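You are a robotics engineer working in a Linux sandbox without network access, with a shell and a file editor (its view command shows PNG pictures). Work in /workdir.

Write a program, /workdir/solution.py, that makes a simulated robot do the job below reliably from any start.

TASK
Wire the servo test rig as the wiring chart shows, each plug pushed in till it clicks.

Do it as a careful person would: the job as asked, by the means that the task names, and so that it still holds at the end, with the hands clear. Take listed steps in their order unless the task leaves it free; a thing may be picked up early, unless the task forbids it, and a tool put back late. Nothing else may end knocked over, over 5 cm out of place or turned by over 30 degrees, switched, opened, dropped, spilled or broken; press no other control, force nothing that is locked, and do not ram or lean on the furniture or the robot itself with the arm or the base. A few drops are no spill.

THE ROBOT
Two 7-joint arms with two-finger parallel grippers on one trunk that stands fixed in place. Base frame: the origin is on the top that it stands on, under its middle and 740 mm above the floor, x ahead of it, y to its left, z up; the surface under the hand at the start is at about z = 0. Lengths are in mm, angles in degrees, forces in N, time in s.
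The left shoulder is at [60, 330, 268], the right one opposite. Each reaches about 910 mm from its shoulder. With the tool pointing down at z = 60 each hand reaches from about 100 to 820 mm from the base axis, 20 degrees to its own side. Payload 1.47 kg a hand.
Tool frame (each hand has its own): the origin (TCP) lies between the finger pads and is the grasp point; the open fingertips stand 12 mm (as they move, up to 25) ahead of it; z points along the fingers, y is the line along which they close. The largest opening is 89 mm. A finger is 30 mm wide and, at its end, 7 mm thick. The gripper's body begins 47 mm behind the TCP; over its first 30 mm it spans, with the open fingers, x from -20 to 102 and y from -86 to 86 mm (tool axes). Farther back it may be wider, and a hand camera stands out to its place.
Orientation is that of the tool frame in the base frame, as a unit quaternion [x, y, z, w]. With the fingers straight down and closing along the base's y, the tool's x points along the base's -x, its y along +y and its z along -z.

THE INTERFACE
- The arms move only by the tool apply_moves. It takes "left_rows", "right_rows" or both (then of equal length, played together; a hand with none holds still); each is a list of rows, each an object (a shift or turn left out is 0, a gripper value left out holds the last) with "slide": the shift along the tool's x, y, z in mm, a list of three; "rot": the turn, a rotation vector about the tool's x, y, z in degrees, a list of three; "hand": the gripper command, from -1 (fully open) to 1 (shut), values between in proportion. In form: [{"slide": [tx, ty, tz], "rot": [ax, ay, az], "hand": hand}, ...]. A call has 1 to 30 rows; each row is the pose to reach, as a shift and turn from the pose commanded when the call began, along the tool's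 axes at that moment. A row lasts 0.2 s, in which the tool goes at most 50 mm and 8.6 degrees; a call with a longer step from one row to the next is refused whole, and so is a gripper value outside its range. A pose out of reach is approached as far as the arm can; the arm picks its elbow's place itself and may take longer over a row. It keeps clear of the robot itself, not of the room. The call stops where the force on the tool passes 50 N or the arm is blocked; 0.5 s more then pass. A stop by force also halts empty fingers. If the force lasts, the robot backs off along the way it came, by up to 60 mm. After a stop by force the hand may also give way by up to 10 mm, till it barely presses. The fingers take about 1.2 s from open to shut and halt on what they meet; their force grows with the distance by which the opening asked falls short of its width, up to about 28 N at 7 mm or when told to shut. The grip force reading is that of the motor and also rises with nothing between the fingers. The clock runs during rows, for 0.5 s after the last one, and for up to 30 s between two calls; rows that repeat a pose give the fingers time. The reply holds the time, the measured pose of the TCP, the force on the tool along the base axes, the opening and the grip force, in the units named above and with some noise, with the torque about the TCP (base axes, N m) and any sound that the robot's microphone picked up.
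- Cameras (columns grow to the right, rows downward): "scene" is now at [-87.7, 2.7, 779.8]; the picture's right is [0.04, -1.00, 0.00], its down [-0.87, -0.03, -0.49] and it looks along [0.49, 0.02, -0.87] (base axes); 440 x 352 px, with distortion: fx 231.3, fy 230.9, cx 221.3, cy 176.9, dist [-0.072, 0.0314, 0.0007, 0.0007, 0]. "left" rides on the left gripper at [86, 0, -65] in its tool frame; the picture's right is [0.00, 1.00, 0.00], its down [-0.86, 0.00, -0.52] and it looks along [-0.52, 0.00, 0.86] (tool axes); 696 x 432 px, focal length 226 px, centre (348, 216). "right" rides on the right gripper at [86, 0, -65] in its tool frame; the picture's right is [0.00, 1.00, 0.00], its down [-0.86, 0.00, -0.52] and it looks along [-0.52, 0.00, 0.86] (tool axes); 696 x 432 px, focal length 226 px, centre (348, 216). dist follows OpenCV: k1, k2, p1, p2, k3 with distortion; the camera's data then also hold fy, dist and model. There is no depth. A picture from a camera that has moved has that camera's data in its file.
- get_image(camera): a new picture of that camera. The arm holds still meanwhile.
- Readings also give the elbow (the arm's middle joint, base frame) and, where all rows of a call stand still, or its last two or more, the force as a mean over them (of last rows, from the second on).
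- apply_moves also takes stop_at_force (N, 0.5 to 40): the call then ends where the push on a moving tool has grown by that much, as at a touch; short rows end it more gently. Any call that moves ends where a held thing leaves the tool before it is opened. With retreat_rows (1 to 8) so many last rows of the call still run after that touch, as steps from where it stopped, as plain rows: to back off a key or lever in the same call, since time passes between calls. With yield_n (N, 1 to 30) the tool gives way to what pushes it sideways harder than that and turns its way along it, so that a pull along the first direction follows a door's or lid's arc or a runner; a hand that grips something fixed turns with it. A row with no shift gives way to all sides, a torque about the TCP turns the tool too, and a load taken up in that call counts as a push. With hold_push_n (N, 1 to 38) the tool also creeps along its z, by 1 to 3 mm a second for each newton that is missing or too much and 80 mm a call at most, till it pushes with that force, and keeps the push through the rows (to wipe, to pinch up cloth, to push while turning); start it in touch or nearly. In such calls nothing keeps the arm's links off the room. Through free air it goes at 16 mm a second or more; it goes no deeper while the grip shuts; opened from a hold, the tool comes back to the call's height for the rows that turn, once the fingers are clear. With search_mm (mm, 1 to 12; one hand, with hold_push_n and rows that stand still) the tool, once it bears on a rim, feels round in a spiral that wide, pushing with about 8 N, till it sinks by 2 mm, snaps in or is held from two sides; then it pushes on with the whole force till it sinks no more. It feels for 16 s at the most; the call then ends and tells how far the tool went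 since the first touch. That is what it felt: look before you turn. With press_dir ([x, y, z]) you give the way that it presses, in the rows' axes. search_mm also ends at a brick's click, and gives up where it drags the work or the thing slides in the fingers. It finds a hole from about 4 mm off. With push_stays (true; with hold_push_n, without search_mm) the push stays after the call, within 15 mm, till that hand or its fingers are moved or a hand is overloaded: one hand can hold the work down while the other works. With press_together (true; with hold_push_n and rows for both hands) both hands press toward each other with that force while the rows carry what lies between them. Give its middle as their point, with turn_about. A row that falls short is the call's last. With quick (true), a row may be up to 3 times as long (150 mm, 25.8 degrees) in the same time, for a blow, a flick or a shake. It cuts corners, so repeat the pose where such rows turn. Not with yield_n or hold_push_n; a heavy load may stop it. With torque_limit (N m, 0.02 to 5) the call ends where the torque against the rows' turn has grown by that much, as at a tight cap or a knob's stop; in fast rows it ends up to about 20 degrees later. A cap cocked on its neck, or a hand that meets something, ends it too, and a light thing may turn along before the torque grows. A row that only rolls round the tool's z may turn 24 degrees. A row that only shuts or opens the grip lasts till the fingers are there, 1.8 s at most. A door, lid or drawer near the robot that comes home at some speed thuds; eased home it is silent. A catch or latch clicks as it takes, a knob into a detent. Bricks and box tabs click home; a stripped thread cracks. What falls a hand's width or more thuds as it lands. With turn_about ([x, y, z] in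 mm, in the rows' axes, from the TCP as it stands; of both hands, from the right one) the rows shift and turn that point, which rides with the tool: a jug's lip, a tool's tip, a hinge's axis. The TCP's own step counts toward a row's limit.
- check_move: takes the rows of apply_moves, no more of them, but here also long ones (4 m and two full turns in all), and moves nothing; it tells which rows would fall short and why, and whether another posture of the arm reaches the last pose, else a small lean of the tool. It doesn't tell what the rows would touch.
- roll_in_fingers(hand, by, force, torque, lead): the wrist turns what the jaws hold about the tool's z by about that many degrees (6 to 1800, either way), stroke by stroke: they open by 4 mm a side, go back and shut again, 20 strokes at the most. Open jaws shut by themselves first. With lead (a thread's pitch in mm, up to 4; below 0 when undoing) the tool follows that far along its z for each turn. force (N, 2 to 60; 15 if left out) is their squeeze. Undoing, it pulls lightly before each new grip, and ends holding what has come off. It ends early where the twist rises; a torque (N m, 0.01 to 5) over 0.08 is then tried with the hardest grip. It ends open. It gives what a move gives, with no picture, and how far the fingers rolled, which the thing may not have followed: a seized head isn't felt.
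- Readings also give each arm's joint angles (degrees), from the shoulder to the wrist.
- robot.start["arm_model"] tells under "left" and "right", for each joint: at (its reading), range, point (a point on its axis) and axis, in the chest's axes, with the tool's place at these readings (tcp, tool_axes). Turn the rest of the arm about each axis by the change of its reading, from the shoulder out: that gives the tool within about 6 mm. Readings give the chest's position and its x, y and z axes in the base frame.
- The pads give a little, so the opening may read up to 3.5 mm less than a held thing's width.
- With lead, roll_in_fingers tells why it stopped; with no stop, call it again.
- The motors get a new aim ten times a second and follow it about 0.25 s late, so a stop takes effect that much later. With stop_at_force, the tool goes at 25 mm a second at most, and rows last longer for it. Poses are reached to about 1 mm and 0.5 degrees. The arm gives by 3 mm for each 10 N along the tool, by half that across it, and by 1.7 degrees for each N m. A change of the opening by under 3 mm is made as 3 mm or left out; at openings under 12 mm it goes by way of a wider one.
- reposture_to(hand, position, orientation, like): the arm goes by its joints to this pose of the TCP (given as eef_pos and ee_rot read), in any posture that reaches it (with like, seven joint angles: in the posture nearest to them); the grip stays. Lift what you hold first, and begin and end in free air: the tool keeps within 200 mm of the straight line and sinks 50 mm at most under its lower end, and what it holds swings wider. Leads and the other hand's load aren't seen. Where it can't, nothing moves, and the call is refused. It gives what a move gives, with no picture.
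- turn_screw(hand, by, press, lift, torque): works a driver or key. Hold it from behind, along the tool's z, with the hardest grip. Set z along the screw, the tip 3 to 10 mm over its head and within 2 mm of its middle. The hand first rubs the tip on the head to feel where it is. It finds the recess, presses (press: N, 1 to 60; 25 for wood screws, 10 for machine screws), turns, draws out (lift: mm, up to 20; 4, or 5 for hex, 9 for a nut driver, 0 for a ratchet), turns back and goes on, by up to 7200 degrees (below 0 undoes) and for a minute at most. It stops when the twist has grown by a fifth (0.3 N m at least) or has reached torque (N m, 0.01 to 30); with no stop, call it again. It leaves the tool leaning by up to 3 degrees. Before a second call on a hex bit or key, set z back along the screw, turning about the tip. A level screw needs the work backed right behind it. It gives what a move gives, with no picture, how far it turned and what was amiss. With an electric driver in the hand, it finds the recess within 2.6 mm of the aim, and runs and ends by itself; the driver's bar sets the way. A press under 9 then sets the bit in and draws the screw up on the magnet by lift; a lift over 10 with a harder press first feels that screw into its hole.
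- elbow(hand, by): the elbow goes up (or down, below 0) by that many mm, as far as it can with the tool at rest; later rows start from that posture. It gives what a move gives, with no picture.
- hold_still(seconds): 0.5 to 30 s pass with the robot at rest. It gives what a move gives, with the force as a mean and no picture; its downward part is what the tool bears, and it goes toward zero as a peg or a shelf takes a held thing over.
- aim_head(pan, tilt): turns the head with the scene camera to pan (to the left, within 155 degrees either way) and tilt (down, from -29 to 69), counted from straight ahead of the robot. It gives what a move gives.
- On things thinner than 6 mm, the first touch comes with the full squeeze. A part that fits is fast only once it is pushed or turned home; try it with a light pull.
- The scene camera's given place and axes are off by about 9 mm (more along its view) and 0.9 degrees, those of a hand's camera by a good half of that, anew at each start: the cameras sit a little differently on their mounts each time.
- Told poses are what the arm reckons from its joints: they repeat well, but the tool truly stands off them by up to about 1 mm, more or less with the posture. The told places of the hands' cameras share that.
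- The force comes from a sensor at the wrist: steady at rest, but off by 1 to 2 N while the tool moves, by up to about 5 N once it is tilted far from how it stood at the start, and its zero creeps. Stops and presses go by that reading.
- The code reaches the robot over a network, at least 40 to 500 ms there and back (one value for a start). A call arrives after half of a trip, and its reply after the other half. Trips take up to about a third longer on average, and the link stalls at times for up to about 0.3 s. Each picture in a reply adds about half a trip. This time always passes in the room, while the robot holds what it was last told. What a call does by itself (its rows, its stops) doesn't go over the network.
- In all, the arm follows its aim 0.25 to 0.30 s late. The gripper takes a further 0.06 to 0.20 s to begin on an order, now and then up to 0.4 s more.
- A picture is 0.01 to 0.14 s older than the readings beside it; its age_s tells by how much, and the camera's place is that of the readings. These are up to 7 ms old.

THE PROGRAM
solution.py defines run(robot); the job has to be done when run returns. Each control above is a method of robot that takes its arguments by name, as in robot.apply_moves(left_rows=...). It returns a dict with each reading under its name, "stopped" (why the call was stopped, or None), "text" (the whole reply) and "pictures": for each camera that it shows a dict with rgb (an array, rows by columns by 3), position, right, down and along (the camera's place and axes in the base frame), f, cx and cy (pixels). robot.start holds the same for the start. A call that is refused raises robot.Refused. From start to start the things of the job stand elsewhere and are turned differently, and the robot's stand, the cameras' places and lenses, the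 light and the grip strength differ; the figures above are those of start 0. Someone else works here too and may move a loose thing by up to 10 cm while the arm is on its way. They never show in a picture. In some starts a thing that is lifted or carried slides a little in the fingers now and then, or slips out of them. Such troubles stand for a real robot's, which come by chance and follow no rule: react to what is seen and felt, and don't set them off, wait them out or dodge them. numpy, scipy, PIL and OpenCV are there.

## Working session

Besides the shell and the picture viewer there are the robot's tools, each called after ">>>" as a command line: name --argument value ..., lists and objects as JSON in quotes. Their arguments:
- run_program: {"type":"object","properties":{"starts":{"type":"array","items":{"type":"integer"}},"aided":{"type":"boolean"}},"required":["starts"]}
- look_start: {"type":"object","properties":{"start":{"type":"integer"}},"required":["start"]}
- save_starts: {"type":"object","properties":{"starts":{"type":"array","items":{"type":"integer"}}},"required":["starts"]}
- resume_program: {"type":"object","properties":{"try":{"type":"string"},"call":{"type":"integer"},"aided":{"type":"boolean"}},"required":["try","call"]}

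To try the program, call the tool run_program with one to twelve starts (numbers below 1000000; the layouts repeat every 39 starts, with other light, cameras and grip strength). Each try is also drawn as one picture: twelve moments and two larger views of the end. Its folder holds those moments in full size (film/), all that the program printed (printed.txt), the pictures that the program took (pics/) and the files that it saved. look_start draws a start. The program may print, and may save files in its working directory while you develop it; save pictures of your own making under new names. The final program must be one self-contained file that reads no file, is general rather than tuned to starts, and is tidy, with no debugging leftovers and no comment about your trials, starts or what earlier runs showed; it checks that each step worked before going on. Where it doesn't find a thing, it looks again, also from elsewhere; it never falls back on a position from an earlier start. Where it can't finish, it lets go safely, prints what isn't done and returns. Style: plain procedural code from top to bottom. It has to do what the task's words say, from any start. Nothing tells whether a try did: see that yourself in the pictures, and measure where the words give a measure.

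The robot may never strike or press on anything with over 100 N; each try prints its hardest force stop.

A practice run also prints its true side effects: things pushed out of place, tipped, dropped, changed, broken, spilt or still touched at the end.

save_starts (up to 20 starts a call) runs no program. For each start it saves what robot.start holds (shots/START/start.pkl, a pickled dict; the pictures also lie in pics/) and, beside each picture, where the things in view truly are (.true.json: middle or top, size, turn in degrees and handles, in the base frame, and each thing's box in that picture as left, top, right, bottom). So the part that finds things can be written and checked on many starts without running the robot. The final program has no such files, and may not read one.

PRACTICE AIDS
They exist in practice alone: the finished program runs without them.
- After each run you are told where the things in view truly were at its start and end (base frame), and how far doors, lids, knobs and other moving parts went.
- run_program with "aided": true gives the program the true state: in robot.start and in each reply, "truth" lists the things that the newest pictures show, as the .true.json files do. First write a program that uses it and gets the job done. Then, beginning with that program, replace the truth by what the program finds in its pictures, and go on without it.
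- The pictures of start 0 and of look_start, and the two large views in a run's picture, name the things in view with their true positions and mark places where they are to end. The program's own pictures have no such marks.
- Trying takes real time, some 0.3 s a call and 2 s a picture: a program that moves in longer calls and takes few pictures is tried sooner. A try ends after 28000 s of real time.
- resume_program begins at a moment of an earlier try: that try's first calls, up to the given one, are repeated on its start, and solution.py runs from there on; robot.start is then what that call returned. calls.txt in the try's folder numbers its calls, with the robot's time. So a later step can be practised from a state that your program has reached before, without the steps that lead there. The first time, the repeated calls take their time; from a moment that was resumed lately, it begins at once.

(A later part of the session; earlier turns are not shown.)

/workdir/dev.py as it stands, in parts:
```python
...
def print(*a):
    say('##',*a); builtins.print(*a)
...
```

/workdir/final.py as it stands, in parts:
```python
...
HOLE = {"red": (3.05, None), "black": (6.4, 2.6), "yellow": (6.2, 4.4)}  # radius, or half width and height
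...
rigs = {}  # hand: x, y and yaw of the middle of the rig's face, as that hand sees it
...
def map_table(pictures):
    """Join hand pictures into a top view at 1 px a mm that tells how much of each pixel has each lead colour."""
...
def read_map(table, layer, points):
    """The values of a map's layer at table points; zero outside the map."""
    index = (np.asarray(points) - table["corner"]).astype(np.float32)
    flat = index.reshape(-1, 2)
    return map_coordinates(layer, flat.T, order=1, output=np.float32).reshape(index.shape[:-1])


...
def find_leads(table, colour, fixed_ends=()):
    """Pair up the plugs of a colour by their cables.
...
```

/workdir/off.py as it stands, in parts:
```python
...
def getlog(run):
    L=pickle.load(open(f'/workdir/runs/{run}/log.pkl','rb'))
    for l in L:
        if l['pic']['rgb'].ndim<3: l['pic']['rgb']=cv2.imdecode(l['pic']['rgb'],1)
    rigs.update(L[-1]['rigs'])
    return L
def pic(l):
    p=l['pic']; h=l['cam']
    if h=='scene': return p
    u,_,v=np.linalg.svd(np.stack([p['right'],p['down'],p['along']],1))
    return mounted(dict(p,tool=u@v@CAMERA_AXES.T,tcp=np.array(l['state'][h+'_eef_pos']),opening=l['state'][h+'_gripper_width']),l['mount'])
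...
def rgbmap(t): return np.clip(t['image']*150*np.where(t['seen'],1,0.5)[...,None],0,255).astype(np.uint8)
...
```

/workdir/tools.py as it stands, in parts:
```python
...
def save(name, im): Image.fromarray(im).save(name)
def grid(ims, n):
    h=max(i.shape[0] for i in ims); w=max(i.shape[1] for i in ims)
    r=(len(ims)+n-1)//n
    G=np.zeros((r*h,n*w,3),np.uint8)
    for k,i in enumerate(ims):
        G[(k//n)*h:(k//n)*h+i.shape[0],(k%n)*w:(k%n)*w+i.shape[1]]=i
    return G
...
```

```bash
cd /workdir; cat tmp/v2.py | head -50; cat tmp/v8.py; cat src/40_map.py src/45_leads.py
```

```text
exec(open('/workdir/off.py').read())
ims=[]
for a in sys.argv[1:]:
    r,a=a.split(':'); L=getlog(r)
    i,j=map(int,(a+'-'+a).split('-')[:2]) if a[0]!='S' else (int(a[1:]),int(a[1:])+(5 if int(r[:3])>30 else 4))
    t=map_table([pic(l) for l in L[i:j+1]])
    leads=[];singles=[]
    for c in HOLE:
        x=find_leads(t,c); leads+=x; singles+=[p for p in find_plugs(t,c) if not any(np.allclose(p['place'],q['place']) for l in x for q in l['plugs'])]
    print(r,a,[(l['colour'],round(l['cost'])) for l in leads],[(p['colour'],p['place'],round(p['heading'])) for p in singles])
    im=draw(t,leads,singles)[60:-40]
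    if im.shape[1]>1300: im=im[:,150:-40]
    im=np.ascontiguousarray(im); cv2.putText(im,r+':'+a,(5,20),0,0.6,(0,0,255),2); ims.append(im)
tools.save('tmp/v2.png',tools.grid(ims,1 if max(i.shape[1] for i in ims)>700 else 2))
exec(open('/workdir/off.py').read())
ims=[]
for a in sys.argv[1:]:
    r,ii=a.split(':'); L=getlog(r)
    for i in ii.split(','):
        im=np.ascontiguousarray(L[int(i)]['pic']['rgb'][::-1,::-1]); cv2.putText(im,r+':'+i+' '+L[int(i)]['tag'][5:22],(5,20),0,0.6,(0,255,255),2); ims.append(im)
tools.save('tmp/v8.png',tools.grid(ims,2))
# ---------------------------------------------------------------- seeing the leads


def unhidden(picture):
    """Mask of the part of a hand's picture that its own gripper leaves free."""
    mask = np.zeros(picture["rgb"].shape[:2], np.uint8)
    mask[3:-3, 3:-3] = 1
    half = picture["opening"] / 2
    tip = 28 - half / 4
    for side in (-1, 1):
        finger = [(x, side * y, z) for x in (-19, 19)
                  for y, z in ((half - 4, tip), (half + 11, tip), (half - 4, tip - 40), (half + 20, tip - 20))]
        links = [(x, side * y, z) for x in (-22, 24)
                 for y, z in ((half - 4, tip - 26), (half + 28, tip - 26), (0, -40), (100, -40), (0, -60), (100, -60))]
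        for corners in (finger, links):
            pixels = project(picture, picture["tcp"] + np.array(corners) @ picture["tool"].T)
            cv2.fillConvexPoly(mask, cv2.convexHull(np.clip(pixels, -3000, 3000).astype(np.int32)), 0)
    return mask.astype(np.float32)


def map_table(pictures):
    """Join hand pictures into a top view at 1 px a mm that tells how much of each pixel has each lead colour."""
    feet = np.array([picture["tcp"][:2] for picture in pictures])
    corner = np.array([40.0, np.floor(feet[:, 1].min()) - 300])
    points = plane([*corner, MAP_LEVEL], [1, 0, 0], [0, 1, 0], 540, int(np.ptp(feet[:, 1])) + 600)
    rig = rigs["right"]
    back, left = from_rig(rig, points)
    area = (left < WORK_AREA[0]) & (left > WORK_AREA[1]) & ((back > 2) | (left < -RIG_HALF_LENGTH - 40))
    area &= (points[..., 0] > 85) & (points[..., 0] < rig[0] + 70)
    for hand in HANDS:
        area &= np.linalg.norm(points[..., :2] - SHOULDER[hand], axis=2) > 72
    image, source, nearest = np.ones(points.shape, np.float32), np.zeros(area.shape, int), np.full(area.shape, np.inf)
    for number, picture in enumerate(pictures):
        distance = np.linalg.norm(points - picture["position"], axis=2)
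        seen = area & (resample(picture, points, unhidden(picture)) > 0.99) & (distance < 2 * picture["position"][2])
        if seen.sum() < 5000:
            continue
        view = resample(picture, points)
        view /= np.median(view[seen], axis=0)
        grey = view.mean(2)
        bare = (seen & (np.ptp(view, axis=2) < 0.15 * grey) & (grey > 0.6)).astype(np.float32)
        light = (cv2.blur(grey * bare, (45, 45)) + 0.01) / (cv2.blur(bare, (45, 45)) + 0.01)
        better = seen & (distance < nearest)
        image[better], source[better], nearest[better] = (view / light[..., None])[better], number, distance[better]
    red, green, blue = image.transpose(2, 0, 1)
    brightest = np.maximum(image.max(2), 0.55)
    yellow = np.clip(((green - blue) / brightest - 0.04) / 0.52, 0, 1)
    shares = {"yellow": yellow, "red": np.clip(((red - green) / brightest - 0.04 - 0.2 * yellow) / 0.62, 0, 1)}
    coloured = cv2.GaussianBlur(yellow + shares["red"], (0, 0), 1)
    shares["black"] = np.clip((0.78 - image.max(2)) / 0.3, 0, 1) * np.clip(1.5 - 4 * coloured, 0, 1)
    shares["image"] = image  # DEV
    return {"corner": corner, "cameras": [picture["position"] for picture in pictures], "source": source,
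            "seen": np.isfinite(nearest), **shares}


def read_map(table, layer, points):
    """The values of a map's layer at table points; zero outside the map."""
    index = (np.asarray(points) - table["corner"]).astype(np.float32)
    flat = index.reshape(-1, 2)
    return map_coordinates(layer, flat.T, order=1, output=np.float32).reshape(index.shape[:-1])


def on_map(eye, points):
    """Where points above the table appear in a map, seen from the eye."""
    points = np.asarray(points, float)
    return eye[:2] + (points[..., :2] - eye[:2]) * (eye[2] - MAP_LEVEL) / (eye[2] - points[..., 2:])


def eye_on(table, point):
    """The place of the camera that the map has this point from."""
    index = np.clip(point[:2] - table["corner"], 0, np.array(table["seen"].shape) - 1).astype(int)
    return table["cameras"][table["source"][tuple(index)]]


def plug_patterns(eye, centre, heading):
    """Weights for a plug as seen from the eye: plus inside its outline and minus round it; and along its cable."""
    axes = np.array([[*toward(heading), 0], [*toward(heading + 90), 0], [0, 0, 1]])
    body = [(a * PLUG_LENGTH / 2, b * PLUG_WIDTH / 2, z)
            for a in (-1, 1) for b in (-1, 1) for z in (1, PLUG_HEIGHT - 1)]
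    boot = [(-back, b * radius, PLUG_HEIGHT / 2)
            for back, radius in ((PLUG_LENGTH / 2, 4), (BOOT_END, 2.4)) for b in (-1, 1)]
    cable = [(-back, b * 1.5, PLUG_HEIGHT / 2) for back in (BOOT_END + 4, BOOT_END + 18) for b in (-1, 1)]
    shapes = []
    for corners in (body, boot, cable):
        outline = on_map(eye, np.r_[centre, 0] + np.array(corners) @ axes) - centre
        hull = cv2.convexHull(np.round(outline[:, ::-1] * 4 + 177.5).astype(np.int32))
        shape = cv2.fillConvexPoly(np.zeros((356, 356), np.uint8), hull, 255)
        shapes.append(cv2.resize(shape, (89, 89), interpolation=cv2.INTER_AREA).astype(np.float32) / 255)
    inside = np.maximum(shapes[0], shapes[1])
    around = cv2.dilate(inside, cv2.getStructuringElement(cv2.MORPH_ELLIPSE, (9, 9))) - inside
    return inside / inside.sum() - around / around.sum(), shapes[2] / shapes[2].sum()


def find_plugs(table, colour):
    """The plugs of a colour that lie on the table in full view: middle of the body, heading and start of the cable."""
    share = np.pad(cv2.GaussianBlur(table[colour], (0, 0), 0.8), 55)
    solid, thick = np.clip((share - 0.4) / 0.4, 0, 1), cv2.dilate(np.clip(share / 0.6, 0, 1), np.ones((3, 3)))
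    cores = cv2.GaussianBlur(cv2.erode(solid, np.ones((5, 5))), (0, 0), 4)
    plugs = []
    while cores.max() > 0.5 and len(plugs) < 8:
        row, column = np.unravel_index(cores.argmax(), cores.shape)
        cv2.circle(cores, (int(column), int(row)), 13, 0, -1)
        window = np.s_[row - 55:row + 56, column - 55:column + 56]
        centre = table["corner"] + [row - 55, column - 55]
        eye, heading = eye_on(table, centre), 0
        for trials, cable_weight in ((np.arange(0, 360, 8), 0.2), (np.arange(-8, 9), 0.03)):
            patterns = [plug_patterns(eye, centre, heading + turn) for turn in trials]
            fits = [cv2.matchTemplate(solid[window], body, cv2.TM_CCORR)
                    + cable_weight * cv2.matchTemplate(thick[window], cable, cv2.TM_CCORR) for body, cable in patterns]
            best = int(np.argmax([fit.max() for fit in fits]))
            heading += trials[best]
        spot = peak(fits[best])
        if spot is None or fits[best].max() < 0.55:
            continue
        place = centre + spot - 11
        corners = [[*(place + a * 13 * toward(heading) + b * 9 * toward(heading + 90)), 10]
                   for a in (-1, 1) for b in (-1, 1)]
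        in_view = read_map(table, table["seen"], on_map(eye, corners)).min() > 0.5
        if in_view and all(np.linalg.norm(place - plug["place"]) > 12 for plug in plugs):
            plugs.append({"colour": colour, "place": place, "heading": wrap(heading),
                          "cable end": on_map(eye, [*(place - BOOT_END * toward(heading)), PLUG_HEIGHT / 2])})
    return plugs


def cable_ways(table, colour, point, direction, length):
    """Follow a cable in steps of 5 mm. Yields the length so far, the likely ways, their last directions and costs."""
    others = np.max([table[other] for other in HOLE if other != colour], axis=0)
    own = np.clip(cv2.GaussianBlur(table[colour], (0, 0), 1.5) / 0.7, 0, 1)
    own[cv2.morphologyEx(own, cv2.MORPH_OPEN, np.ones((9, 9))) > 0.8] = 0.55
    likeness = np.maximum(own, 0.55 * np.maximum(others, ~table["seen"]))
    turns = np.array([-50, -34, -24, -16, -10, -5, 0, 5, 10, 16, 24, 34, 50])
    ways, angles, costs = point[None, None], np.array([float(direction)]), np.zeros(1)
    for covered in np.arange(5, length + 1, 5):
        parents = np.repeat(np.arange(len(angles)), len(turns))
        angles, costs = (angles[:, None] + turns).ravel(), (costs[:, None] + (turns / 32) ** 2).ravel()
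        moves = 5 * toward(angles).T
        tips = ways[parents, -1] + moves
        costs += 2 - read_map(table, likeness, tips) - read_map(table, likeness, tips - moves / 2)
        order = np.argsort(costs)
        cells = tips[order] // 2 @ [1e6, 1e3] + angles[order] // 10
        keep = order[np.sort(np.unique(cells, return_index=True)[1])[:500]]
        ways, angles, costs = np.concatenate([ways[parents[keep]], tips[keep, None]], 1), angles[keep], costs[keep]
        yield covered, ways, angles, costs


def follow_cable(table, colour, point, direction, length):
    """The likeliest way of this length."""
    *_, (_, ways, _, _) = cable_ways(table, colour, point, direction, length)
    return ways[0]


def trace_cable(table, start, goals):
    """Follow the cable that leaves a plug. For each of the goal plugs: the best way there and its cost."""
    best = [(np.inf, None)] * len(goals)
    search = cable_ways(table, start["colour"], start["cable end"], start["heading"] + 180, CABLE_LENGTH + 65)
    for length, ways, angles, costs in search:
        for k, goal in enumerate(goals):
            slack = 30 if "socket" in goal else 12
            totals = (costs + (np.linalg.norm(ways[:, -1] - goal["cable end"], axis=1) / 5) ** 2
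                      + (wrap(angles - goal["heading"]) / 30) ** 2 + ((length - CABLE_LENGTH) / slack) ** 2)
            if totals.min() < best[k][0]:
                best[k] = (totals.min(), ways[totals.argmin()])
    return best


def bend(cable):
    """How far a cable turns to the left along its way."""
    return wrap(np.diff(yaw_of(np.diff(cable, axis=0).T))).sum()


def make_lead(table, colour, plugs, cable):
    """A lead as the map shows it. Its outline has points all along its cable, then round its loose plugs."""
    edges = [plug["place"] + along * toward(plug["heading"]) + across * toward(plug["heading"] + 90)
             for plug in plugs if "place" in plug for along in range(-15, 30, 5) for across in (-6, 6)]
    return {"table": table, "colour": colour, "plugs": plugs, "cable": cable, "outline": np.vstack([cable, *edges])}


def find_leads(table, colour, fixed_ends=()):
    """Pair up the plugs of a colour by their cables.

    A loose lead runs from its left plug to its right one, a half plugged one from its loose plug on.
    """
    loose = find_plugs(table, colour)
    ends = loose + list(fixed_ends)
    links = {}
    for i, plug in enumerate(loose[:len(ends) - 1]):
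        for j, (cost, way) in enumerate(trace_cable(table, plug, ends[i + 1:]), i + 1):
            if cost < WORST_TRACE:
                links[i, j] = (cost, way)
    choices = [[]] + [[a] for a in links] + [[a, b] for a in links for b in links if a < b and len(set(a + b)) == 4]
    leads = []
    for i, j in min(choices, key=lambda pairs: sum(links[pair][0] - WORST_TRACE for pair in pairs)):
        order = -1 if j < len(loose) and bend(links[i, j][1][14:-14]) < 0 else 1
        leads.append(make_lead(table, colour, [ends[i], ends[j]][::order], links[i, j][1][::order]))
        leads[-1]["cost"] = links[i, j][0]  # DEV
    return leads


def socket_end(table, name):
    """The end of a lead that sits in this socket."""
    start = np.r_[by_rig(rigs["right"], 55, SOCKETS[name][0]), SOCKET_HEIGHT - 2]
    return {"colour": SOCKETS[name][1], "socket": name, "heading": rigs["right"][2],
            "cable end": on_map(eye_on(table, start), start)}


def plugged_cables(table, colour):
    """The ways of the cables of a colour that have both their ends plugged in."""
    return [trace_cable(table, socket_end(table, first), [socket_end(table, second)])[0][1]
            for first, second in CHART if SOCKETS[first][1] == colour and {first, second} <= seated]


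def find_stray(table, colour, known):
    """A lead that cannot be traced: the middle of the largest cable off the known points, and the spare plugs."""
    rest = (table[colour] > 0.35).astype(np.uint8)
    for row, column in (point - table["corner"] for points in known for point in points):
        cv2.circle(rest, (int(column), int(row)), 8, 0, -1)
    labels = cv2.connectedComponents(cv2.dilate(rest, np.ones((15, 15))))[1]
    part = (labels == np.bincount(labels.ravel(), rest.ravel()).argmax()).astype(np.uint8)
    rest &= part
    if rest.sum() < 500:
        return None
    reached, ahead = cv2.erode(rest, np.ones((7, 7))), rest
    for _ in range(130):
        reached = cv2.dilate(reached, np.ones((3, 3))) & part
        if (rest > reached).any():
            ahead = rest > reached
    points, ahead = np.argwhere(rest) + table["corner"], np.argwhere(ahead) + table["corner"]
    near = points[np.linalg.norm(points - ahead[cdist(ahead, [ahead.mean(0)]).argmin()], axis=1) < 7]
    middle = near.mean(0)
    along = yaw_of(np.linalg.svd(near - middle)[2][0])
    back, forth = (follow_cable(table, colour, middle, direction, 90) for direction in (along + 180, along))
    spare = [plug for plug in find_plugs(table, colour)
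             if all(cdist([plug["place"]], other).min() > 10 for other in known)]
    spare.sort(key=lambda plug: cdist([plug["place"]], points).min())
    plugs = sorted(spare[:2], key=lambda plug: -plug["place"][1])
    stray = make_lead(table, colour, plugs, np.vstack([back[:0:-1], forth]))
    return dict(stray, outline=np.vstack([points[::10], stray["outline"][len(stray["cable"]):]]))


def left_of(lead):
    return from_rig(rigs["right"], lead["outline"].mean(0))[1]


def hand_for(left):
    return "left" if by_rig(rigs["right"], 0, left)[1] > 0 else "right"


def view(left, back=205):
    """A picture of the table at this place along the rig."""
    hand = hand_for(left)
    place = by_rig(rigs[hand], back, left)
    away = place - SHOULDER[hand]
    place[0] += max(0, np.sqrt(max(0, 215 ** 2 - away[1] ** 2)) - away[0])
    travel(hand, place, TRAVEL_HEIGHT, arm_room(hand, [(place, 0)])[1])
    fingers(hand, 89)
    return look(hand)


def survey(shift):
    """A map of the whole work area, from views so far left of the usual ones."""
    stations = SURVEY[::-1] if "right" in parked else SURVEY
    return map_table([view(left + shift) for left in stations])


def find_loose_leads(lines):
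    """The leads for these lines of the chart, none of them plugged yet. Of two alike the left one comes first."""
    colours = [SOCKETS[CHART[line][0]][1] for line in lines]
    for shift in (0, -40, 60, 25):
        table = survey(shift)
        found = {colour: find_leads(table, colour) for colour in set(colours)}
        say('survey', {c: [round(l["cost"]) for l in found[c]] for c in found})
        for colour, leads in found.items():
            while shift and len(leads) < colours.count(colour):
                stray = find_stray(table, colour, [lead["outline"] for lead in leads] + plugged_cables(table, colour))
                if stray is None:
                    break
                leads.append(stray)
            leads.sort(key=left_of)
        leads = {line: found[colour].pop() for line, colour in zip(lines, colours) if found[colour]}
        if len(leads) == len(lines) or (shift and lines[0] in leads):
            return leads
    raise Unfinished(f"no loose {colours[0]} lead is to be seen")


def find_half_plugged(name, left):
    """The lead that hangs from this socket, its loose end expected near left; without plugs if that end is unclear."""
    colour = SOCKETS[name][1]
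    for station in (left, SOCKETS[name][0], None):
        table = survey(50) if station is None else map_table([view(station)])
        end = socket_end(table, name)
        for lead in find_leads(table, colour, [end]):
            if lead["plugs"][1] is end:
                say('tail', round(lead["cost"]))
                return lead
    cable = follow_cable(table, colour, end["cable end"], end["heading"] + 180, CABLE_LENGTH - 10)
    return make_lead(table, colour, [], cable[::-1])


def plug_gaps(names):
    """For neighbouring sockets: how far each one's plug stands out of its seat, or None where there is no plug."""
    left = np.mean([SOCKETS[name][0] for name in names])
    picture = view(left, back=10)
    table, rig, backs, gaps = map_table([picture]), rigs[hand_for(left)], np.arange(20, 50, 0.5), {}
    for name in names:
        points = [[*by_rig(rig, back, SOCKETS[name][0] + side), SOCKET_HEIGHT] for back in backs for side in (-6, 6)]
        body = read_map(table, table[SOCKETS[name][1]], on_map(picture["position"], points)).reshape(-1, 2).min(1)
        end = np.cumsum(body - 0.5).argmax()
        gaps[name] = backs[end] - PLUG_LENGTH - 1 if body[:12].mean() > 0.6 and end < len(backs) - 1 else None
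    say('gaps', gaps)
    return gaps
```

```bash
cd /workdir; python3 tmp/v2.py 068_start3039:S26 068_start3039:S33 068_start3039:S47
```

```text
068_start3039 S26 [('red', 6), ('red', 3), ('black', 2), ('yellow', 3), ('yellow', 10)] []
068_start3039 S33 [('red', 3), ('black', 2), ('yellow', 2), ('yellow', 8)] [('red', array([245.9, 198.1]), 19), ('red', array([271.3, 218.2]), 21)]
068_start3039 S47 [('red', 3), ('black', 2), ('yellow', 2), ('yellow', 7)] [('red', array([406.3, 223.9]), 83)]
```

View /workdir/tmp/v2.png

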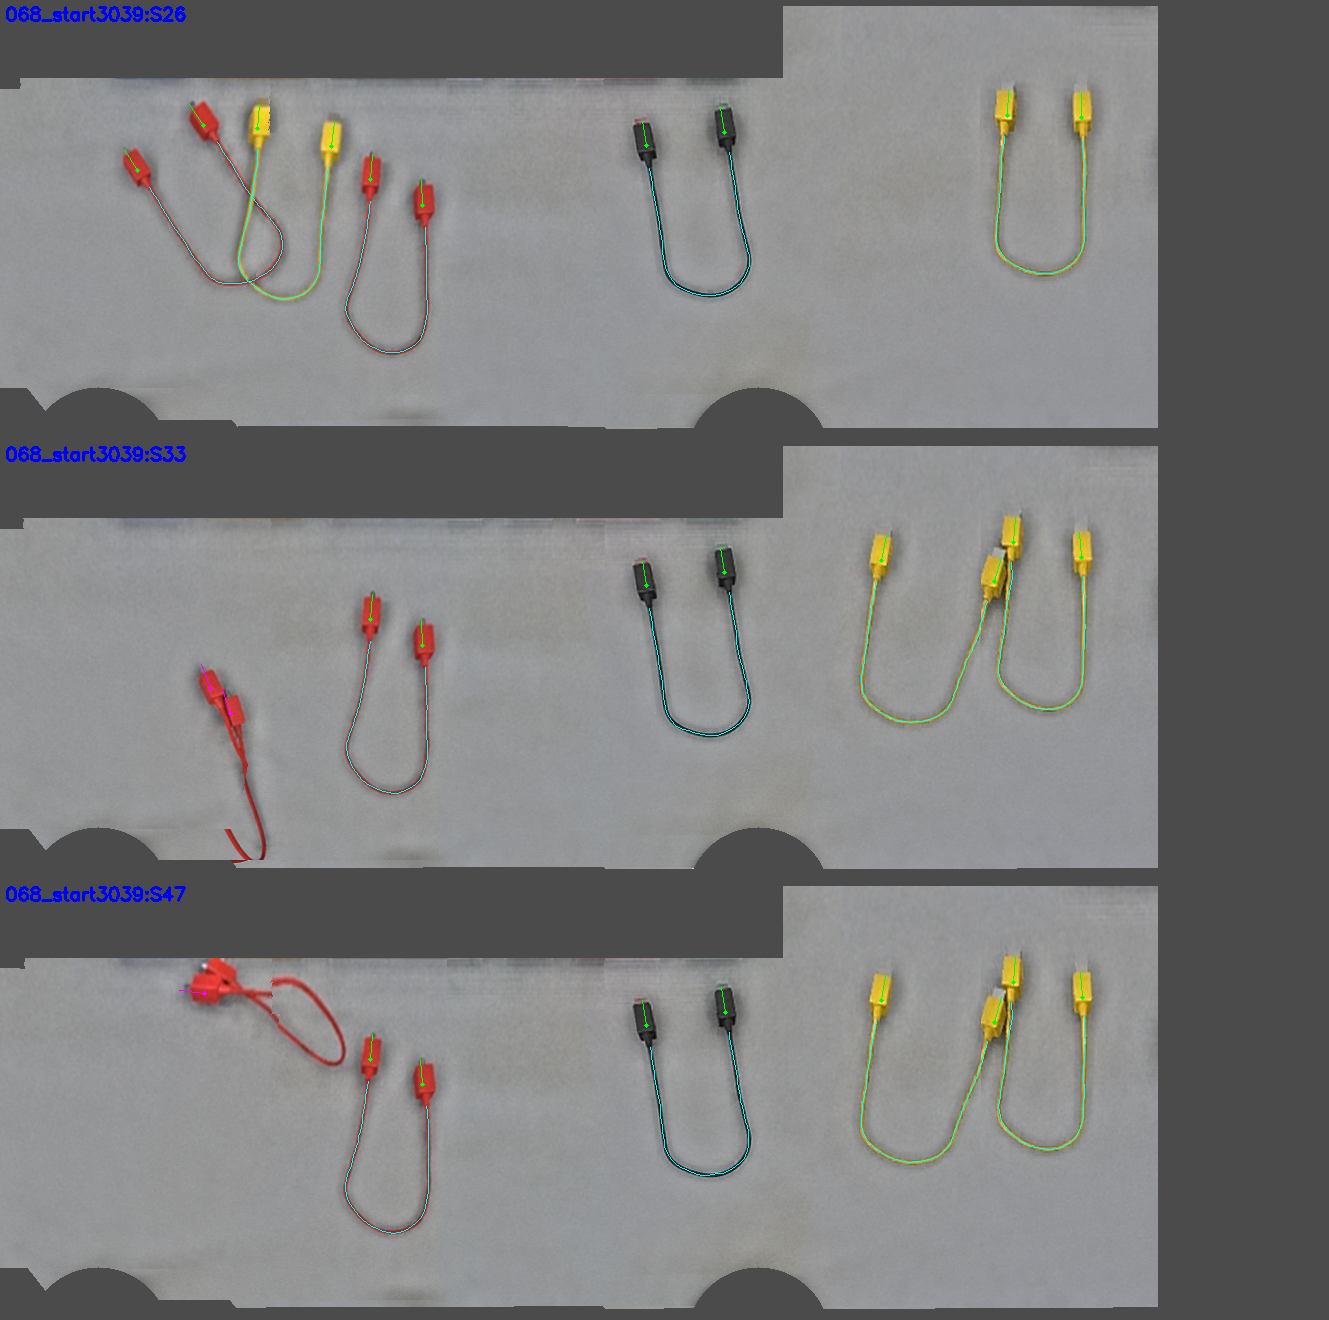

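```bash
cd /workdir; python3 tmp/v8.py 068_start3039:44,58,72,86,100,114; sed -n '/^pinch yellow 53 right 2/,/^survey/p' runs/068_start3039/log.txt | cut -c1-170 | head -24
```

```text
pinch yellow 53 right 2 [220. 146.] -94 [ 240. -482.] -90
132 reposture<hop<park<travel l 246.2 552.3 300.0 yaw 109 F 0.0 0.1 0.1 w 88.8 0.0 j -47 -2 -119 t 216.5  
133 reposture<hop<travel<pinch r 415.4 -389.6 262.8 yaw -105 F -0.1 0.2 -0.3 w 88.8 0.0 j -9 -1 -83 t 218.9  
134 reposture<hop<travel<pinch r 429.6 -108.7 226.4 yaw -99 F -0.3 0.0 -0.3 w 88.8 0.0 j 34 -2 -49 t 220.8  
135 reposture<hop<travel<pinch r 221.4 145.6 190.2 yaw -93 F -0.2 0.2 0.0 w 88.8 0.1 j 68 3 -14 t 223.2  
136 follow<glide<hop<travel r 219.5 146.8 110.1 yaw -93 F -0.2 0.0 -0.3 w 88.8 0.0 j 68 4 -14 t 225.7  
137 can_follow<pinch<move_lead<lay_out check every row is in reach
138 fingers<pinch_at<pinch<move_lead r 219.7 146.8 109.9 yaw -93 F -0.2 0.2 -0.3 w 13.7 0.0 j 68 4 -14 t 227.7  
140 look<pinch_at<pinch<move_lead PIC 32 right
close 1.14 [ 3.5 -0.2  3. ]
141 follow<glide<lower<pinch_at r 223.1 145.4 72.1 yaw -93 F -0.1 0.1 -0.1 w 13.7 0.0 j 67 4 -14 t 230.7  
142 follow<glide<lower<pinch_at r 223.7 146.3 28.1 yaw -93 F -0.2 0.2 -0.2 w 13.7 0.0 j 69 2 -14 t 233.3  
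143 follow<glide<lower<pinch_at r 223.8 146.0 25.5 yaw -93 F -0.2 -0.1 0.4 w 13.7 0.1 j 69 2 -14 t 235.8  ['stopped in row 9 (right hand): the force on the tool changed b
144 fingers<pinch_at<pinch<move_lead r 223.8 146.0 25.4 yaw -93 F 0.0 0.2 0.1 w 3.6 27.5 j 69 2 -15 t 237.3  
145 follow<sweep<move_lead<lay_out r 223.3 145.5 294.5 yaw -93 F 0.4 0.1 -1.0 w 3.6 27.9 j 66 5 -15 t 242.2  
146 follow<sweep<move_lead<lay_out r 301.1 -239.7 294.1 yaw -91 F -0.1 0.0 -0.9 w 3.6 27.5 j 49 -19 -51 t 245.9  
147 follow<sweep<move_lead<lay_out r 460.4 -500.9 293.3 yaw -90 F -0.5 -0.2 -0.6 w 3.6 27.9 j 65 -68 -84 t 249.7  
148 follow<sweep<move_lead<lay_out r 240.3 -482.0 29.5 yaw -89 F -0.3 0.1 -0.6 w 3.1 27.8 j 21 -81 -82 t 256.2  
149 fingers<let_go<move_lead<lay_out r 240.3 -482.0 29.5 yaw -89 F -0.3 0.0 0.0 w 20.4 0.0 j 21 -81 -82 t 257.5  
150 follow<glide<to_height<let_go r 239.8 -481.4 109.8 yaw -89 F -0.2 0.0 -0.1 w 20.4 0.0 j 14 -59 -87 t 259.0  
151 follow<glide<to_height<hop r 240.0 -482.2 190.1 yaw -89 F -0.4 0.2 -0.2 w 20.4 0.1 j 17 -45 -88 t 260.5 ELBOW [-182.9, -443.0, 397.9] 
152 reposture<hop<travel<view r 238.1 -639.3 190.0 yaw 0 F -0.1 -0.1 -0.2 w 20.4 0.1 j -64 4 119 t 265.4  
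153 fingers<view<survey<find_loose_leads r 238.0 -639.2 189.8 yaw 0 F -0.1 0.1 0.2 w 88.8 0.0 j -64 4 119 t 267.3  
155 look<view<survey<find_loose_leads PIC 33 right
```

View /workdir/tmp/v8.png

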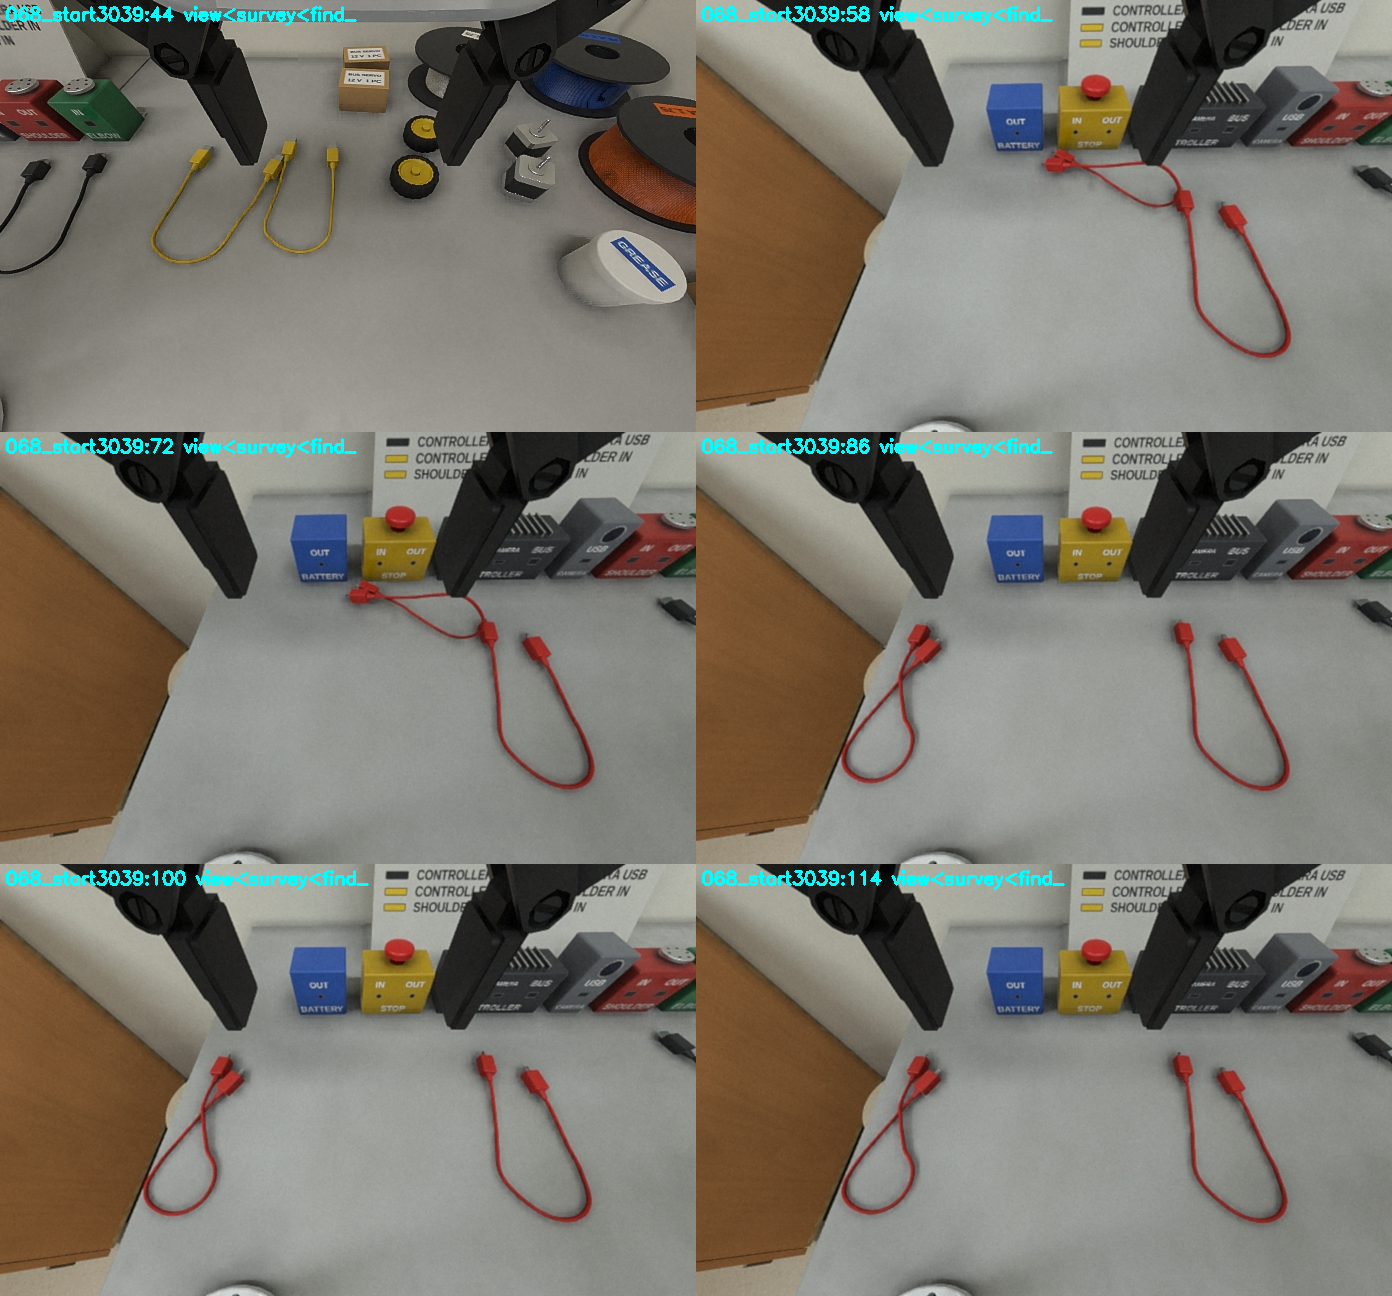

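```bash
cd /workdir; cat off.py; cat > tmp/cross.py <<'E'
exec(open('/workdir/off.py').read())
import glob,re,os
from multiprocessing import Pool
def crossings(t,a,b):
    A=interp1d(np.arange(len(a['cable'])),a['cable'],axis=0)(np.arange(0,len(a['cable'])-1,0.2)); B=interp1d(np.arange(len(b['cable'])),b['cable'],axis=0)(np.arange(0,len(b['cable'])-1,0.2))
    d=cdist(A,B); m=d.min(1); out=[]; i=0
    while i<len(m):
        if m[i]<2.5:
            j=i
            while j<len(m) and m[j]<2.5: j+=1
            k=i+m[i:j].argmin(); p=(A[k]+B[d[k].argmin()])/2
            out.append((k//5,round(float(read_map(t,t[a['colour']],p)),2),round(float(read_map(t,t[b['colour']],p)),2))); i=j
        i+=1
    return out
def one(r):
    txt=open(f'runs/{r}/log.txt').read().split('\n'); L=getlog(r); out=[]; last=None; ev=[]
    for l in txt:
        m=re.search(r'PIC (\d+)',l)
        if m: last=int(m[1])
        if l.startswith('survey'): ev.append(('S',last-5))
        if l.startswith('pinch'): ev.append(('P',l))
        if l.startswith('plug_in'): ev.append(('G',l))
    for k,(a,b) in enumerate(zip(ev,ev[1:])):
        if a[0]=='S' and b[0]=='P':
            try:
                t=map_table([pic(l) for l in L[a[1]:a[1]+6]])
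            except Exception as e: continue
            leads=[x for c in HOLE for x in find_leads(t,c)]
            p=np.array([float(x) for x in re.search(r'\[(.*?)\]',b[1])[1].split()]); c=b[1].split()[1]
            mine=[x for x in leads if x['colour']==c and cdist([p],x['cable']).min()<4]
            if not mine: continue
            cr=[(o['colour'],crossings(t,mine[0],o)) for o in leads if o is not mine[0]]; cr=[x for x in cr if x[1]]
            if cr:
                rest=ev[k+2:]; n=next((i for i,e in enumerate(rest) if e[0]=='G'),len(rest))
                out.append(f"{r} S{a[1]} {c} {cr} then {''.join(e[0] for e in rest[:n])} | total P {sum(e[0]=='P' for e in ev)} {'OK' if any('All ten' in l for l in txt) else 'FAIL'}")
        if k>8: break
    return out
if __name__=='__main__':
    R=[os.path.basename(d) for d in sorted(glob.glob('runs/0[4-6]*')) if os.path.exists(d+'/log.pkl') and os.path.basename(d)[:3] in('040','041','049','050','055','059','068')]
    with Pool(os.cpu_count()) as P:
        for o in P.imap(one,R):
            for l in o: print(l)
E
nproc; time python3 tmp/cross.py
```

```text
import sys,time,glob,pickle; sys.path.insert(0,'/workdir')
import tools
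for f in sorted(glob.glob('/workdir/src/*.py')): exec(compile(open(f).read(),f,'exec'))
np.set_printoptions(suppress=True,linewidth=200,precision=1)
say=lambda *a:None
class _R: start=tools.load(0)
robot=_R
def getlog(run):
    L=pickle.load(open(f'/workdir/runs/{run}/log.pkl','rb'))
    for l in L:
        if l['pic']['rgb'].ndim<3: l['pic']['rgb']=cv2.imdecode(l['pic']['rgb'],1)
    rigs.update(L[-1]['rigs'])
    return L
def pic(l):
    p=l['pic']; h=l['cam']
    if h=='scene': return p
    u,_,v=np.linalg.svd(np.stack([p['right'],p['down'],p['along']],1))
    return mounted(dict(p,tool=u@v@CAMERA_AXES.T,tcp=np.array(l['state'][h+'_eef_pos']),opening=l['state'][h+'_gripper_width']),l['mount'])
def show(a): return np.ascontiguousarray(a[::-1,::-1])
def rgbmap(t): return np.clip(t['image']*150*np.where(t['seen'],1,0.5)[...,None],0,255).astype(np.uint8)
def shmap(t): return np.clip(np.stack([t['red']+t['yellow'],t['yellow']+0.5*t['black'],t['black']],2)*255,0,255).astype(np.uint8)
def draw(t,leads=(),singles=(),extra=()):
    im=rgbmap(t); c=t['corner']
    P=lambda p:tuple(np.round((np.asarray(p)[:2]-c)[::-1]).astype(int).tolist())
    for l in leads:
        cv2.polylines(im,[np.array([P(p) for p in l['cable']])],False,(0,255,255),1)
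    for p,col in [(p,(0,255,0)) for l in leads for p in l['plugs']]+[(p,(255,0,255)) for p in singles]:
        if 'place' in p: cv2.line(im,P(p['place']),P(p['place']+25*toward(p['heading'])),col,1); cv2.circle(im,P(p['place']),2,col,-1)
    for p in extra: cv2.circle(im,P(p),5,(0,0,255),1)
    return show(im)
KN={'red':'p','yellow':'b','black':'c'}
def err(p,T):
    t=min([t for t in T if 'plug' in t['name'] and t['name'][0]==KN[p['colour']]],key=lambda t:np.linalg.norm(np.array(t['centre'][:2])-p['place']))
    h=t['yaw']+90; d=p['place']-t['centre'][:2]
    return np.array([d@toward(h),d@toward(h+90),wrap(p['heading']-h)])
2
040_start1112 S19 yellow [('red', [(np.int64(5), 0.18, 0.93)])] then SPSS | total P 2 FAIL
040_start1112 S26 yellow [('red', [(np.int64(28), 0.13, 0.99)]), ('red', [(np.int64(38), 0.11, 0.99), (np.int64(52), 0.22, 0.93)])] then SS | total P 2 FAIL
040_start1113 S26 yellow [('red', [(np.int64(21), 0.92, 0.01)])] then S | total P 2 OK
040_start1117 S19 yellow [('black', [(np.int64(40), 0.25, 0.27), (np.int64(57), 0.97, 0.0)])] then SPS | total P 2 OK
040_start1118 S26 yellow [('red', [(np.int64(40), 0.18, 0.94), (np.int64(49), 0.15, 0.96)])] then S | total P 2 OK
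040_start1120 S19 yellow [('black', [(np.int64(32), 0.93, 0.0), (np.int64(51), 0.21, 0.54)])] then SSPSS | total P 2 FAIL
040_start1146 S19 yellow [('black', [(np.int64(40), 0.86, 0.0), (np.int64(47), 0.0, 1.0)])] then SPS | total P 4 OK
040_start1146 S26 yellow [('red', [(np.int64(43), 0.11, 0.97), (np.int64(54), 0.95, 0.0)]), ('red', [(np.int64(28), 0.93, 0.01)])] then S | total P 4 OK
041_start1125 S20 yellow [('black', [(np.int64(31), 0.51, 0.0)])] then SSPSS | total P 4 OK
041_start1126 S19 yellow [('red', [(np.int64(10), 0.99, 0.0)])] then SPS | total P 2 OK
041_start1151 S19 yellow [('red', [(np.int64(5), 0.18, 0.86)])] then SPS | total P 2 OK
041_start1151 S26 yellow [('red', [(np.int64(37), 0.26, 0.81), (np.int64(53), 0.18, 0.77)]), ('red', [(np.int64(28), 0.27, 0.78)])] then S | total P 2 OK
041_start1159 S19 yellow [('black', [(np.int64(32), 0.94, 0.0), (np.int64(51), 0.14, 0.74)])] then SPSS | total P 4 OK
049_start2145 S26 yellow [('red', [(np.int64(7), 0.96, 0.0), (np.int64(38), 0.05, 1.0), (np.int64(49), 0.0, 0.99)])] then SPS | total P 3 OK
049_start2154 S26 yellow [('red', [(np.int64(43), 0.08, 0.98), (np.int64(61), 0.85, 0.0)])] then S | total P 3 OK
049_start2160 S19 yellow [('black', [(np.int64(40), 0.99, 0.0), (np.int64(47), 0.02, 1.0)])] then SPS | total P 2 OK
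049_start2160 S26 yellow [('red', [(np.int64(43), 0.07, 1.0), (np.int64(54), 0.96, 0.0)]), ('red', [(np.int64(28), 0.92, 0.0)])] then S | total P 2 OK
049_start2165 S19 yellow [('red', [(np.int64(4), 0.25, 0.82)])] then SPSSSSSSSSSSSSSSSSSSSSSSSS | total P 2 FAIL
049_start2165 S26 yellow [('red', [(np.int64(46), 0.09, 0.89), (np.int64(54), 0.11, 0.8)]), ('red', [(np.int64(28), 0.23, 0.85)])] then SSSSSSSSSSSSSSSSSSSSSSSS | total P 2 FAIL
049_start2177 S26 yellow [('red', [(np.int64(30), 0.27, 0.81)]), ('red', [(np.int64(40), 0.19, 0.93)])] then SSPS | total P 4 OK
049_start2178 S19 yellow [('black', [(np.int64(32), 0.24, 0.18)])] then SPS | total P 3 OK
049_start2183 S19 yellow [('black', [(np.int64(33), 0.39, 0.0)])] then SPS | total P 3 OK
050_start2184 S26 yellow [('red', [(np.int64(7), 0.95, 0.0), (np.int64(38), 0.02, 0.94), (np.int64(45), 0.01, 0.83)])] then SPS | total P 3 OK
050_start2204 S19 yellow [('red', [(np.int64(4), 0.09, 0.98)])] then SPSSSSSS | total P 2 OK
050_start2204 S26 yellow [('red', [(np.int64(39), 0.13, 0.95), (np.int64(53), 0.11, 0.98)]), ('red', [(np.int64(28), 0.13, 0.98)])] then SSSSSS | total P 2 OK
050_start2212 S19 yellow [('black', [(np.int64(32), 0.96, 0.0), (np.int64(51), 0.17, 0.69)])] then SPS | total P 2 OK
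050_start2216 S26 yellow [('red', [(np.int64(30), 0.31, 0.85)]), ('red', [(np.int64(40), 0.25, 0.85)])] then S | total P 2 OK
050_start2217 S19 yellow [('black', [(np.int64(31), 0.2, 0.3)])] then SSPSS | total P 4 OK
050_start2222 S19 yellow [('black', [(np.int64(33), 0.26, 0.32)])] then SPS | total P 2 OK
050_start2243 S19 yellow [('red', [(np.int64(4), 0.13, 0.98)])] then SPSSSSS | total P 2 OK
050_start2243 S26 yellow [('red', [(np.int64(28), 0.15, 0.98)]), ('red', [(np.int64(32), 0.23, 0.87), (np.int64(50), 0.1, 0.97)])] then SSSSS | total P 2 OK
055_start3014 S26 yellow [('red', [(np.int64(46), 1.0, 0.0), (np.int64(58), 1.0, 0.0)])] then S | total P 2 OK
055_start3017 S19 yellow [('black', [(np.int64(35), 0.94, 0.0), (np.int64(46), 0.25, 0.6)])] then SPS | total P 2 OK
055_start3017 S26 yellow [('red', [(np.int64(15), 0.99, 0.0)])] then S | total P 2 OK
055_start3018 S19 yellow [('black', [(np.int64(40), 0.98, 0.0), (np.int64(47), 0.08, 0.99)])] then SPS | total P 2 OK
055_start3018 S26 yellow [('red', [(np.int64(43), 0.12, 0.93), (np.int64(54), 0.89, 0.0)]), ('red', [(np.int64(28), 0.98, 0.0)])] then S | total P 2 OK
055_start3019 S19 yellow [('red', [(np.int64(16), 0.08, 0.92), (np.int64(30), 0.18, 0.88)])] then SPS | total P 2 OK
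055_start3020 S19 yellow [('red', [(np.int64(8), 0.89, 0.0), (np.int64(14), 0.07, 0.85)])] then SPSPSPSPSPSPSPS | total P 12 FAIL
055_start3020 S26 yellow [('red', [(np.int64(37), 0.25, 0.85), (np.int64(47), 0.1, 0.92)])] then SPSPSPSPSPSPS | total P 12 FAIL
055_start3020 S33 yellow [('red', [(np.int64(37), 0.25, 0.86), (np.int64(48), 0.1, 0.93)])] then SPSPSPSPSPS | total P 12 FAIL
055_start3020 S40 yellow [('red', [(np.int64(37), 0.25, 0.88), (np.int64(48), 0.09, 0.92)])] then SPSPSPSPS | total P 12 FAIL
055_start3020 S47 yellow [('red', [(np.int64(37), 0.23, 0.9), (np.int64(48), 0.11, 0.9)])] then SPSPSPS | total P 12 FAIL
055_start3021 S26 yellow [('red', [(np.int64(55), 0.98, 0.0)])] then S | total P 2 OK
055_start3022 S19 yellow [('red', [(np.int64(3), 0.11, 1.0), (np.int64(62), 0.09, 1.0)])] then SPS | total P 3 OK
059_start3023 S19 yellow [('red', [(np.int64(5), 0.17, 0.87)])] then SPS | total P 4 OK
059_start3023 S26 yellow [('red', [(np.int64(28), 0.19, 0.9)]), ('red', [(np.int64(34), 0.24, 0.87), (np.int64(51), 0.16, 0.86)])] then S | total P 4 OK
059_start3024 S26 yellow [('red', [(np.int64(17), 0.99, 0.02), (np.int64(21), 1.0, 0.04)])] then S | total P 2 OK
059_start3025 S19 yellow [('red', [(np.int64(14), 0.92, 0.0), (np.int64(23), 0.04, 1.0)])] then SSSSSPS | total P 4 OK
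059_start3025 S51 yellow [('red', [(np.int64(37), 0.96, 0.0), (np.int64(45), 0.99, 0.0), (np.int64(52), 0.92, 0.0)])] then S | total P 4 OK
059_start3026 S19 yellow [('black', [(np.int64(29), 0.2, 0.38)])] then SPSS | total P 2 OK
059_start3026 S26 yellow [('red', [(np.int64(27), 0.3, 0.87)])] then SS | total P 2 OK
059_start3028 S19 yellow [('black', [(np.int64(40), 0.07, 0.57), (np.int64(57), 0.97, 0.0)])] then SPS | total P 7 FAIL
059_start3029 S26 yellow [('red', [(np.int64(40), 0.17, 0.9), (np.int64(49), 0.13, 0.86)])] then S | total P 2 OK
059_start3031 S19 yellow [('black', [(np.int64(32), 0.95, 0.0), (np.int64(51), 0.32, 0.2)])] then SPS | total P 5 FAIL
059_start3032 S19 yellow [('black', [(np.int64(32), 0.99, 0.0), (np.int64(53), 0.13, 0.81)])] then SPS | total P 2 OK
059_start3032 S26 yellow [('red', [(np.int64(53), 0.98, 0.0)])] then S | total P 2 OK
068_start3035 S26 yellow [('red', [(np.int64(30), 0.2, 0.94)]), ('red', [(np.int64(40), 0.11, 0.94)])] then S | total P 2 OK
068_start3036 S19 yellow [('black', [(np.int64(32), 0.18, 0.38)])] then SPS | total P 3 OK
068_start3037 S19 yellow [('red', [(np.int64(10), 0.99, 0.0)])] then SPS | total P 2 OK
068_start3039 S26 yellow [('red', [(np.int64(9), 0.92, 0.0), (np.int64(27), 0.13, 0.97)])] then SSPSSPSSPSSPSS | total P 11 FAIL
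068_start3041 S19 yellow [('black', [(np.int64(33), 0.41, 0.0)])] then SSPSS | total P 3 OK
068_start3042 S26 yellow [('red', [(np.int64(7), 0.98, 0.0), (np.int64(35), 0.84, 0.19), (np.int64(38), 0.0, 1.0), (np.int64(49), 0.03, 0.99)])] then SPS | total P 3 OK
068_start3067 S19 yellow [('black', [(np.int64(40), 0.15, 0.56), (np.int64(57), 0.99, 0.0)])] then SPS | total P 3 OK
068_start3070 S19 yellow [('black', [(np.int64(32), 0.94, 0.0), (np.int64(51), 0.25, 0.44)])] then SPS | total P 2 OK
real	7m29.053s
user	14m26.921s
sys	0m9.918s
```

```bash
cd /workdir; cat > tmp/v9.py <<'E'
exec(open('/workdir/off.py').read())
WORK_AREA=(600.,-730.)
ims=[]
for r,i in (('068_start3039',75),('068_start3042',19),('068_start3033',19),('059_start3025',19),('055_start3020',19),('055_start3017',19),('059_start3027',19),('055_start3013',19)):
    L=getlog(r); ls=[l for l in L[i:i+6] if l['cam']=='left']
    t=map_table([pic(l) for l in ls]); im=rgbmap(t)
    y0=rigs['right'][1]; c=int(y0-t['corner'][1])
    for v in (430,480): im[::4,c+v]=(0,255,255)
    im=np.ascontiguousarray(np.pad(im,((0,0),(0,50),(0,0)))[:,c+250:c+590][::-1,::-1]); cv2.putText(im,r+' %d'%y0,(5,20),0,0.6,(0,255,255),2); ims.append(im)
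tools.save('tmp/v9.png',tools.grid(ims,4))
E
python3 tmp/v9.py
```

```text
(no output)
```

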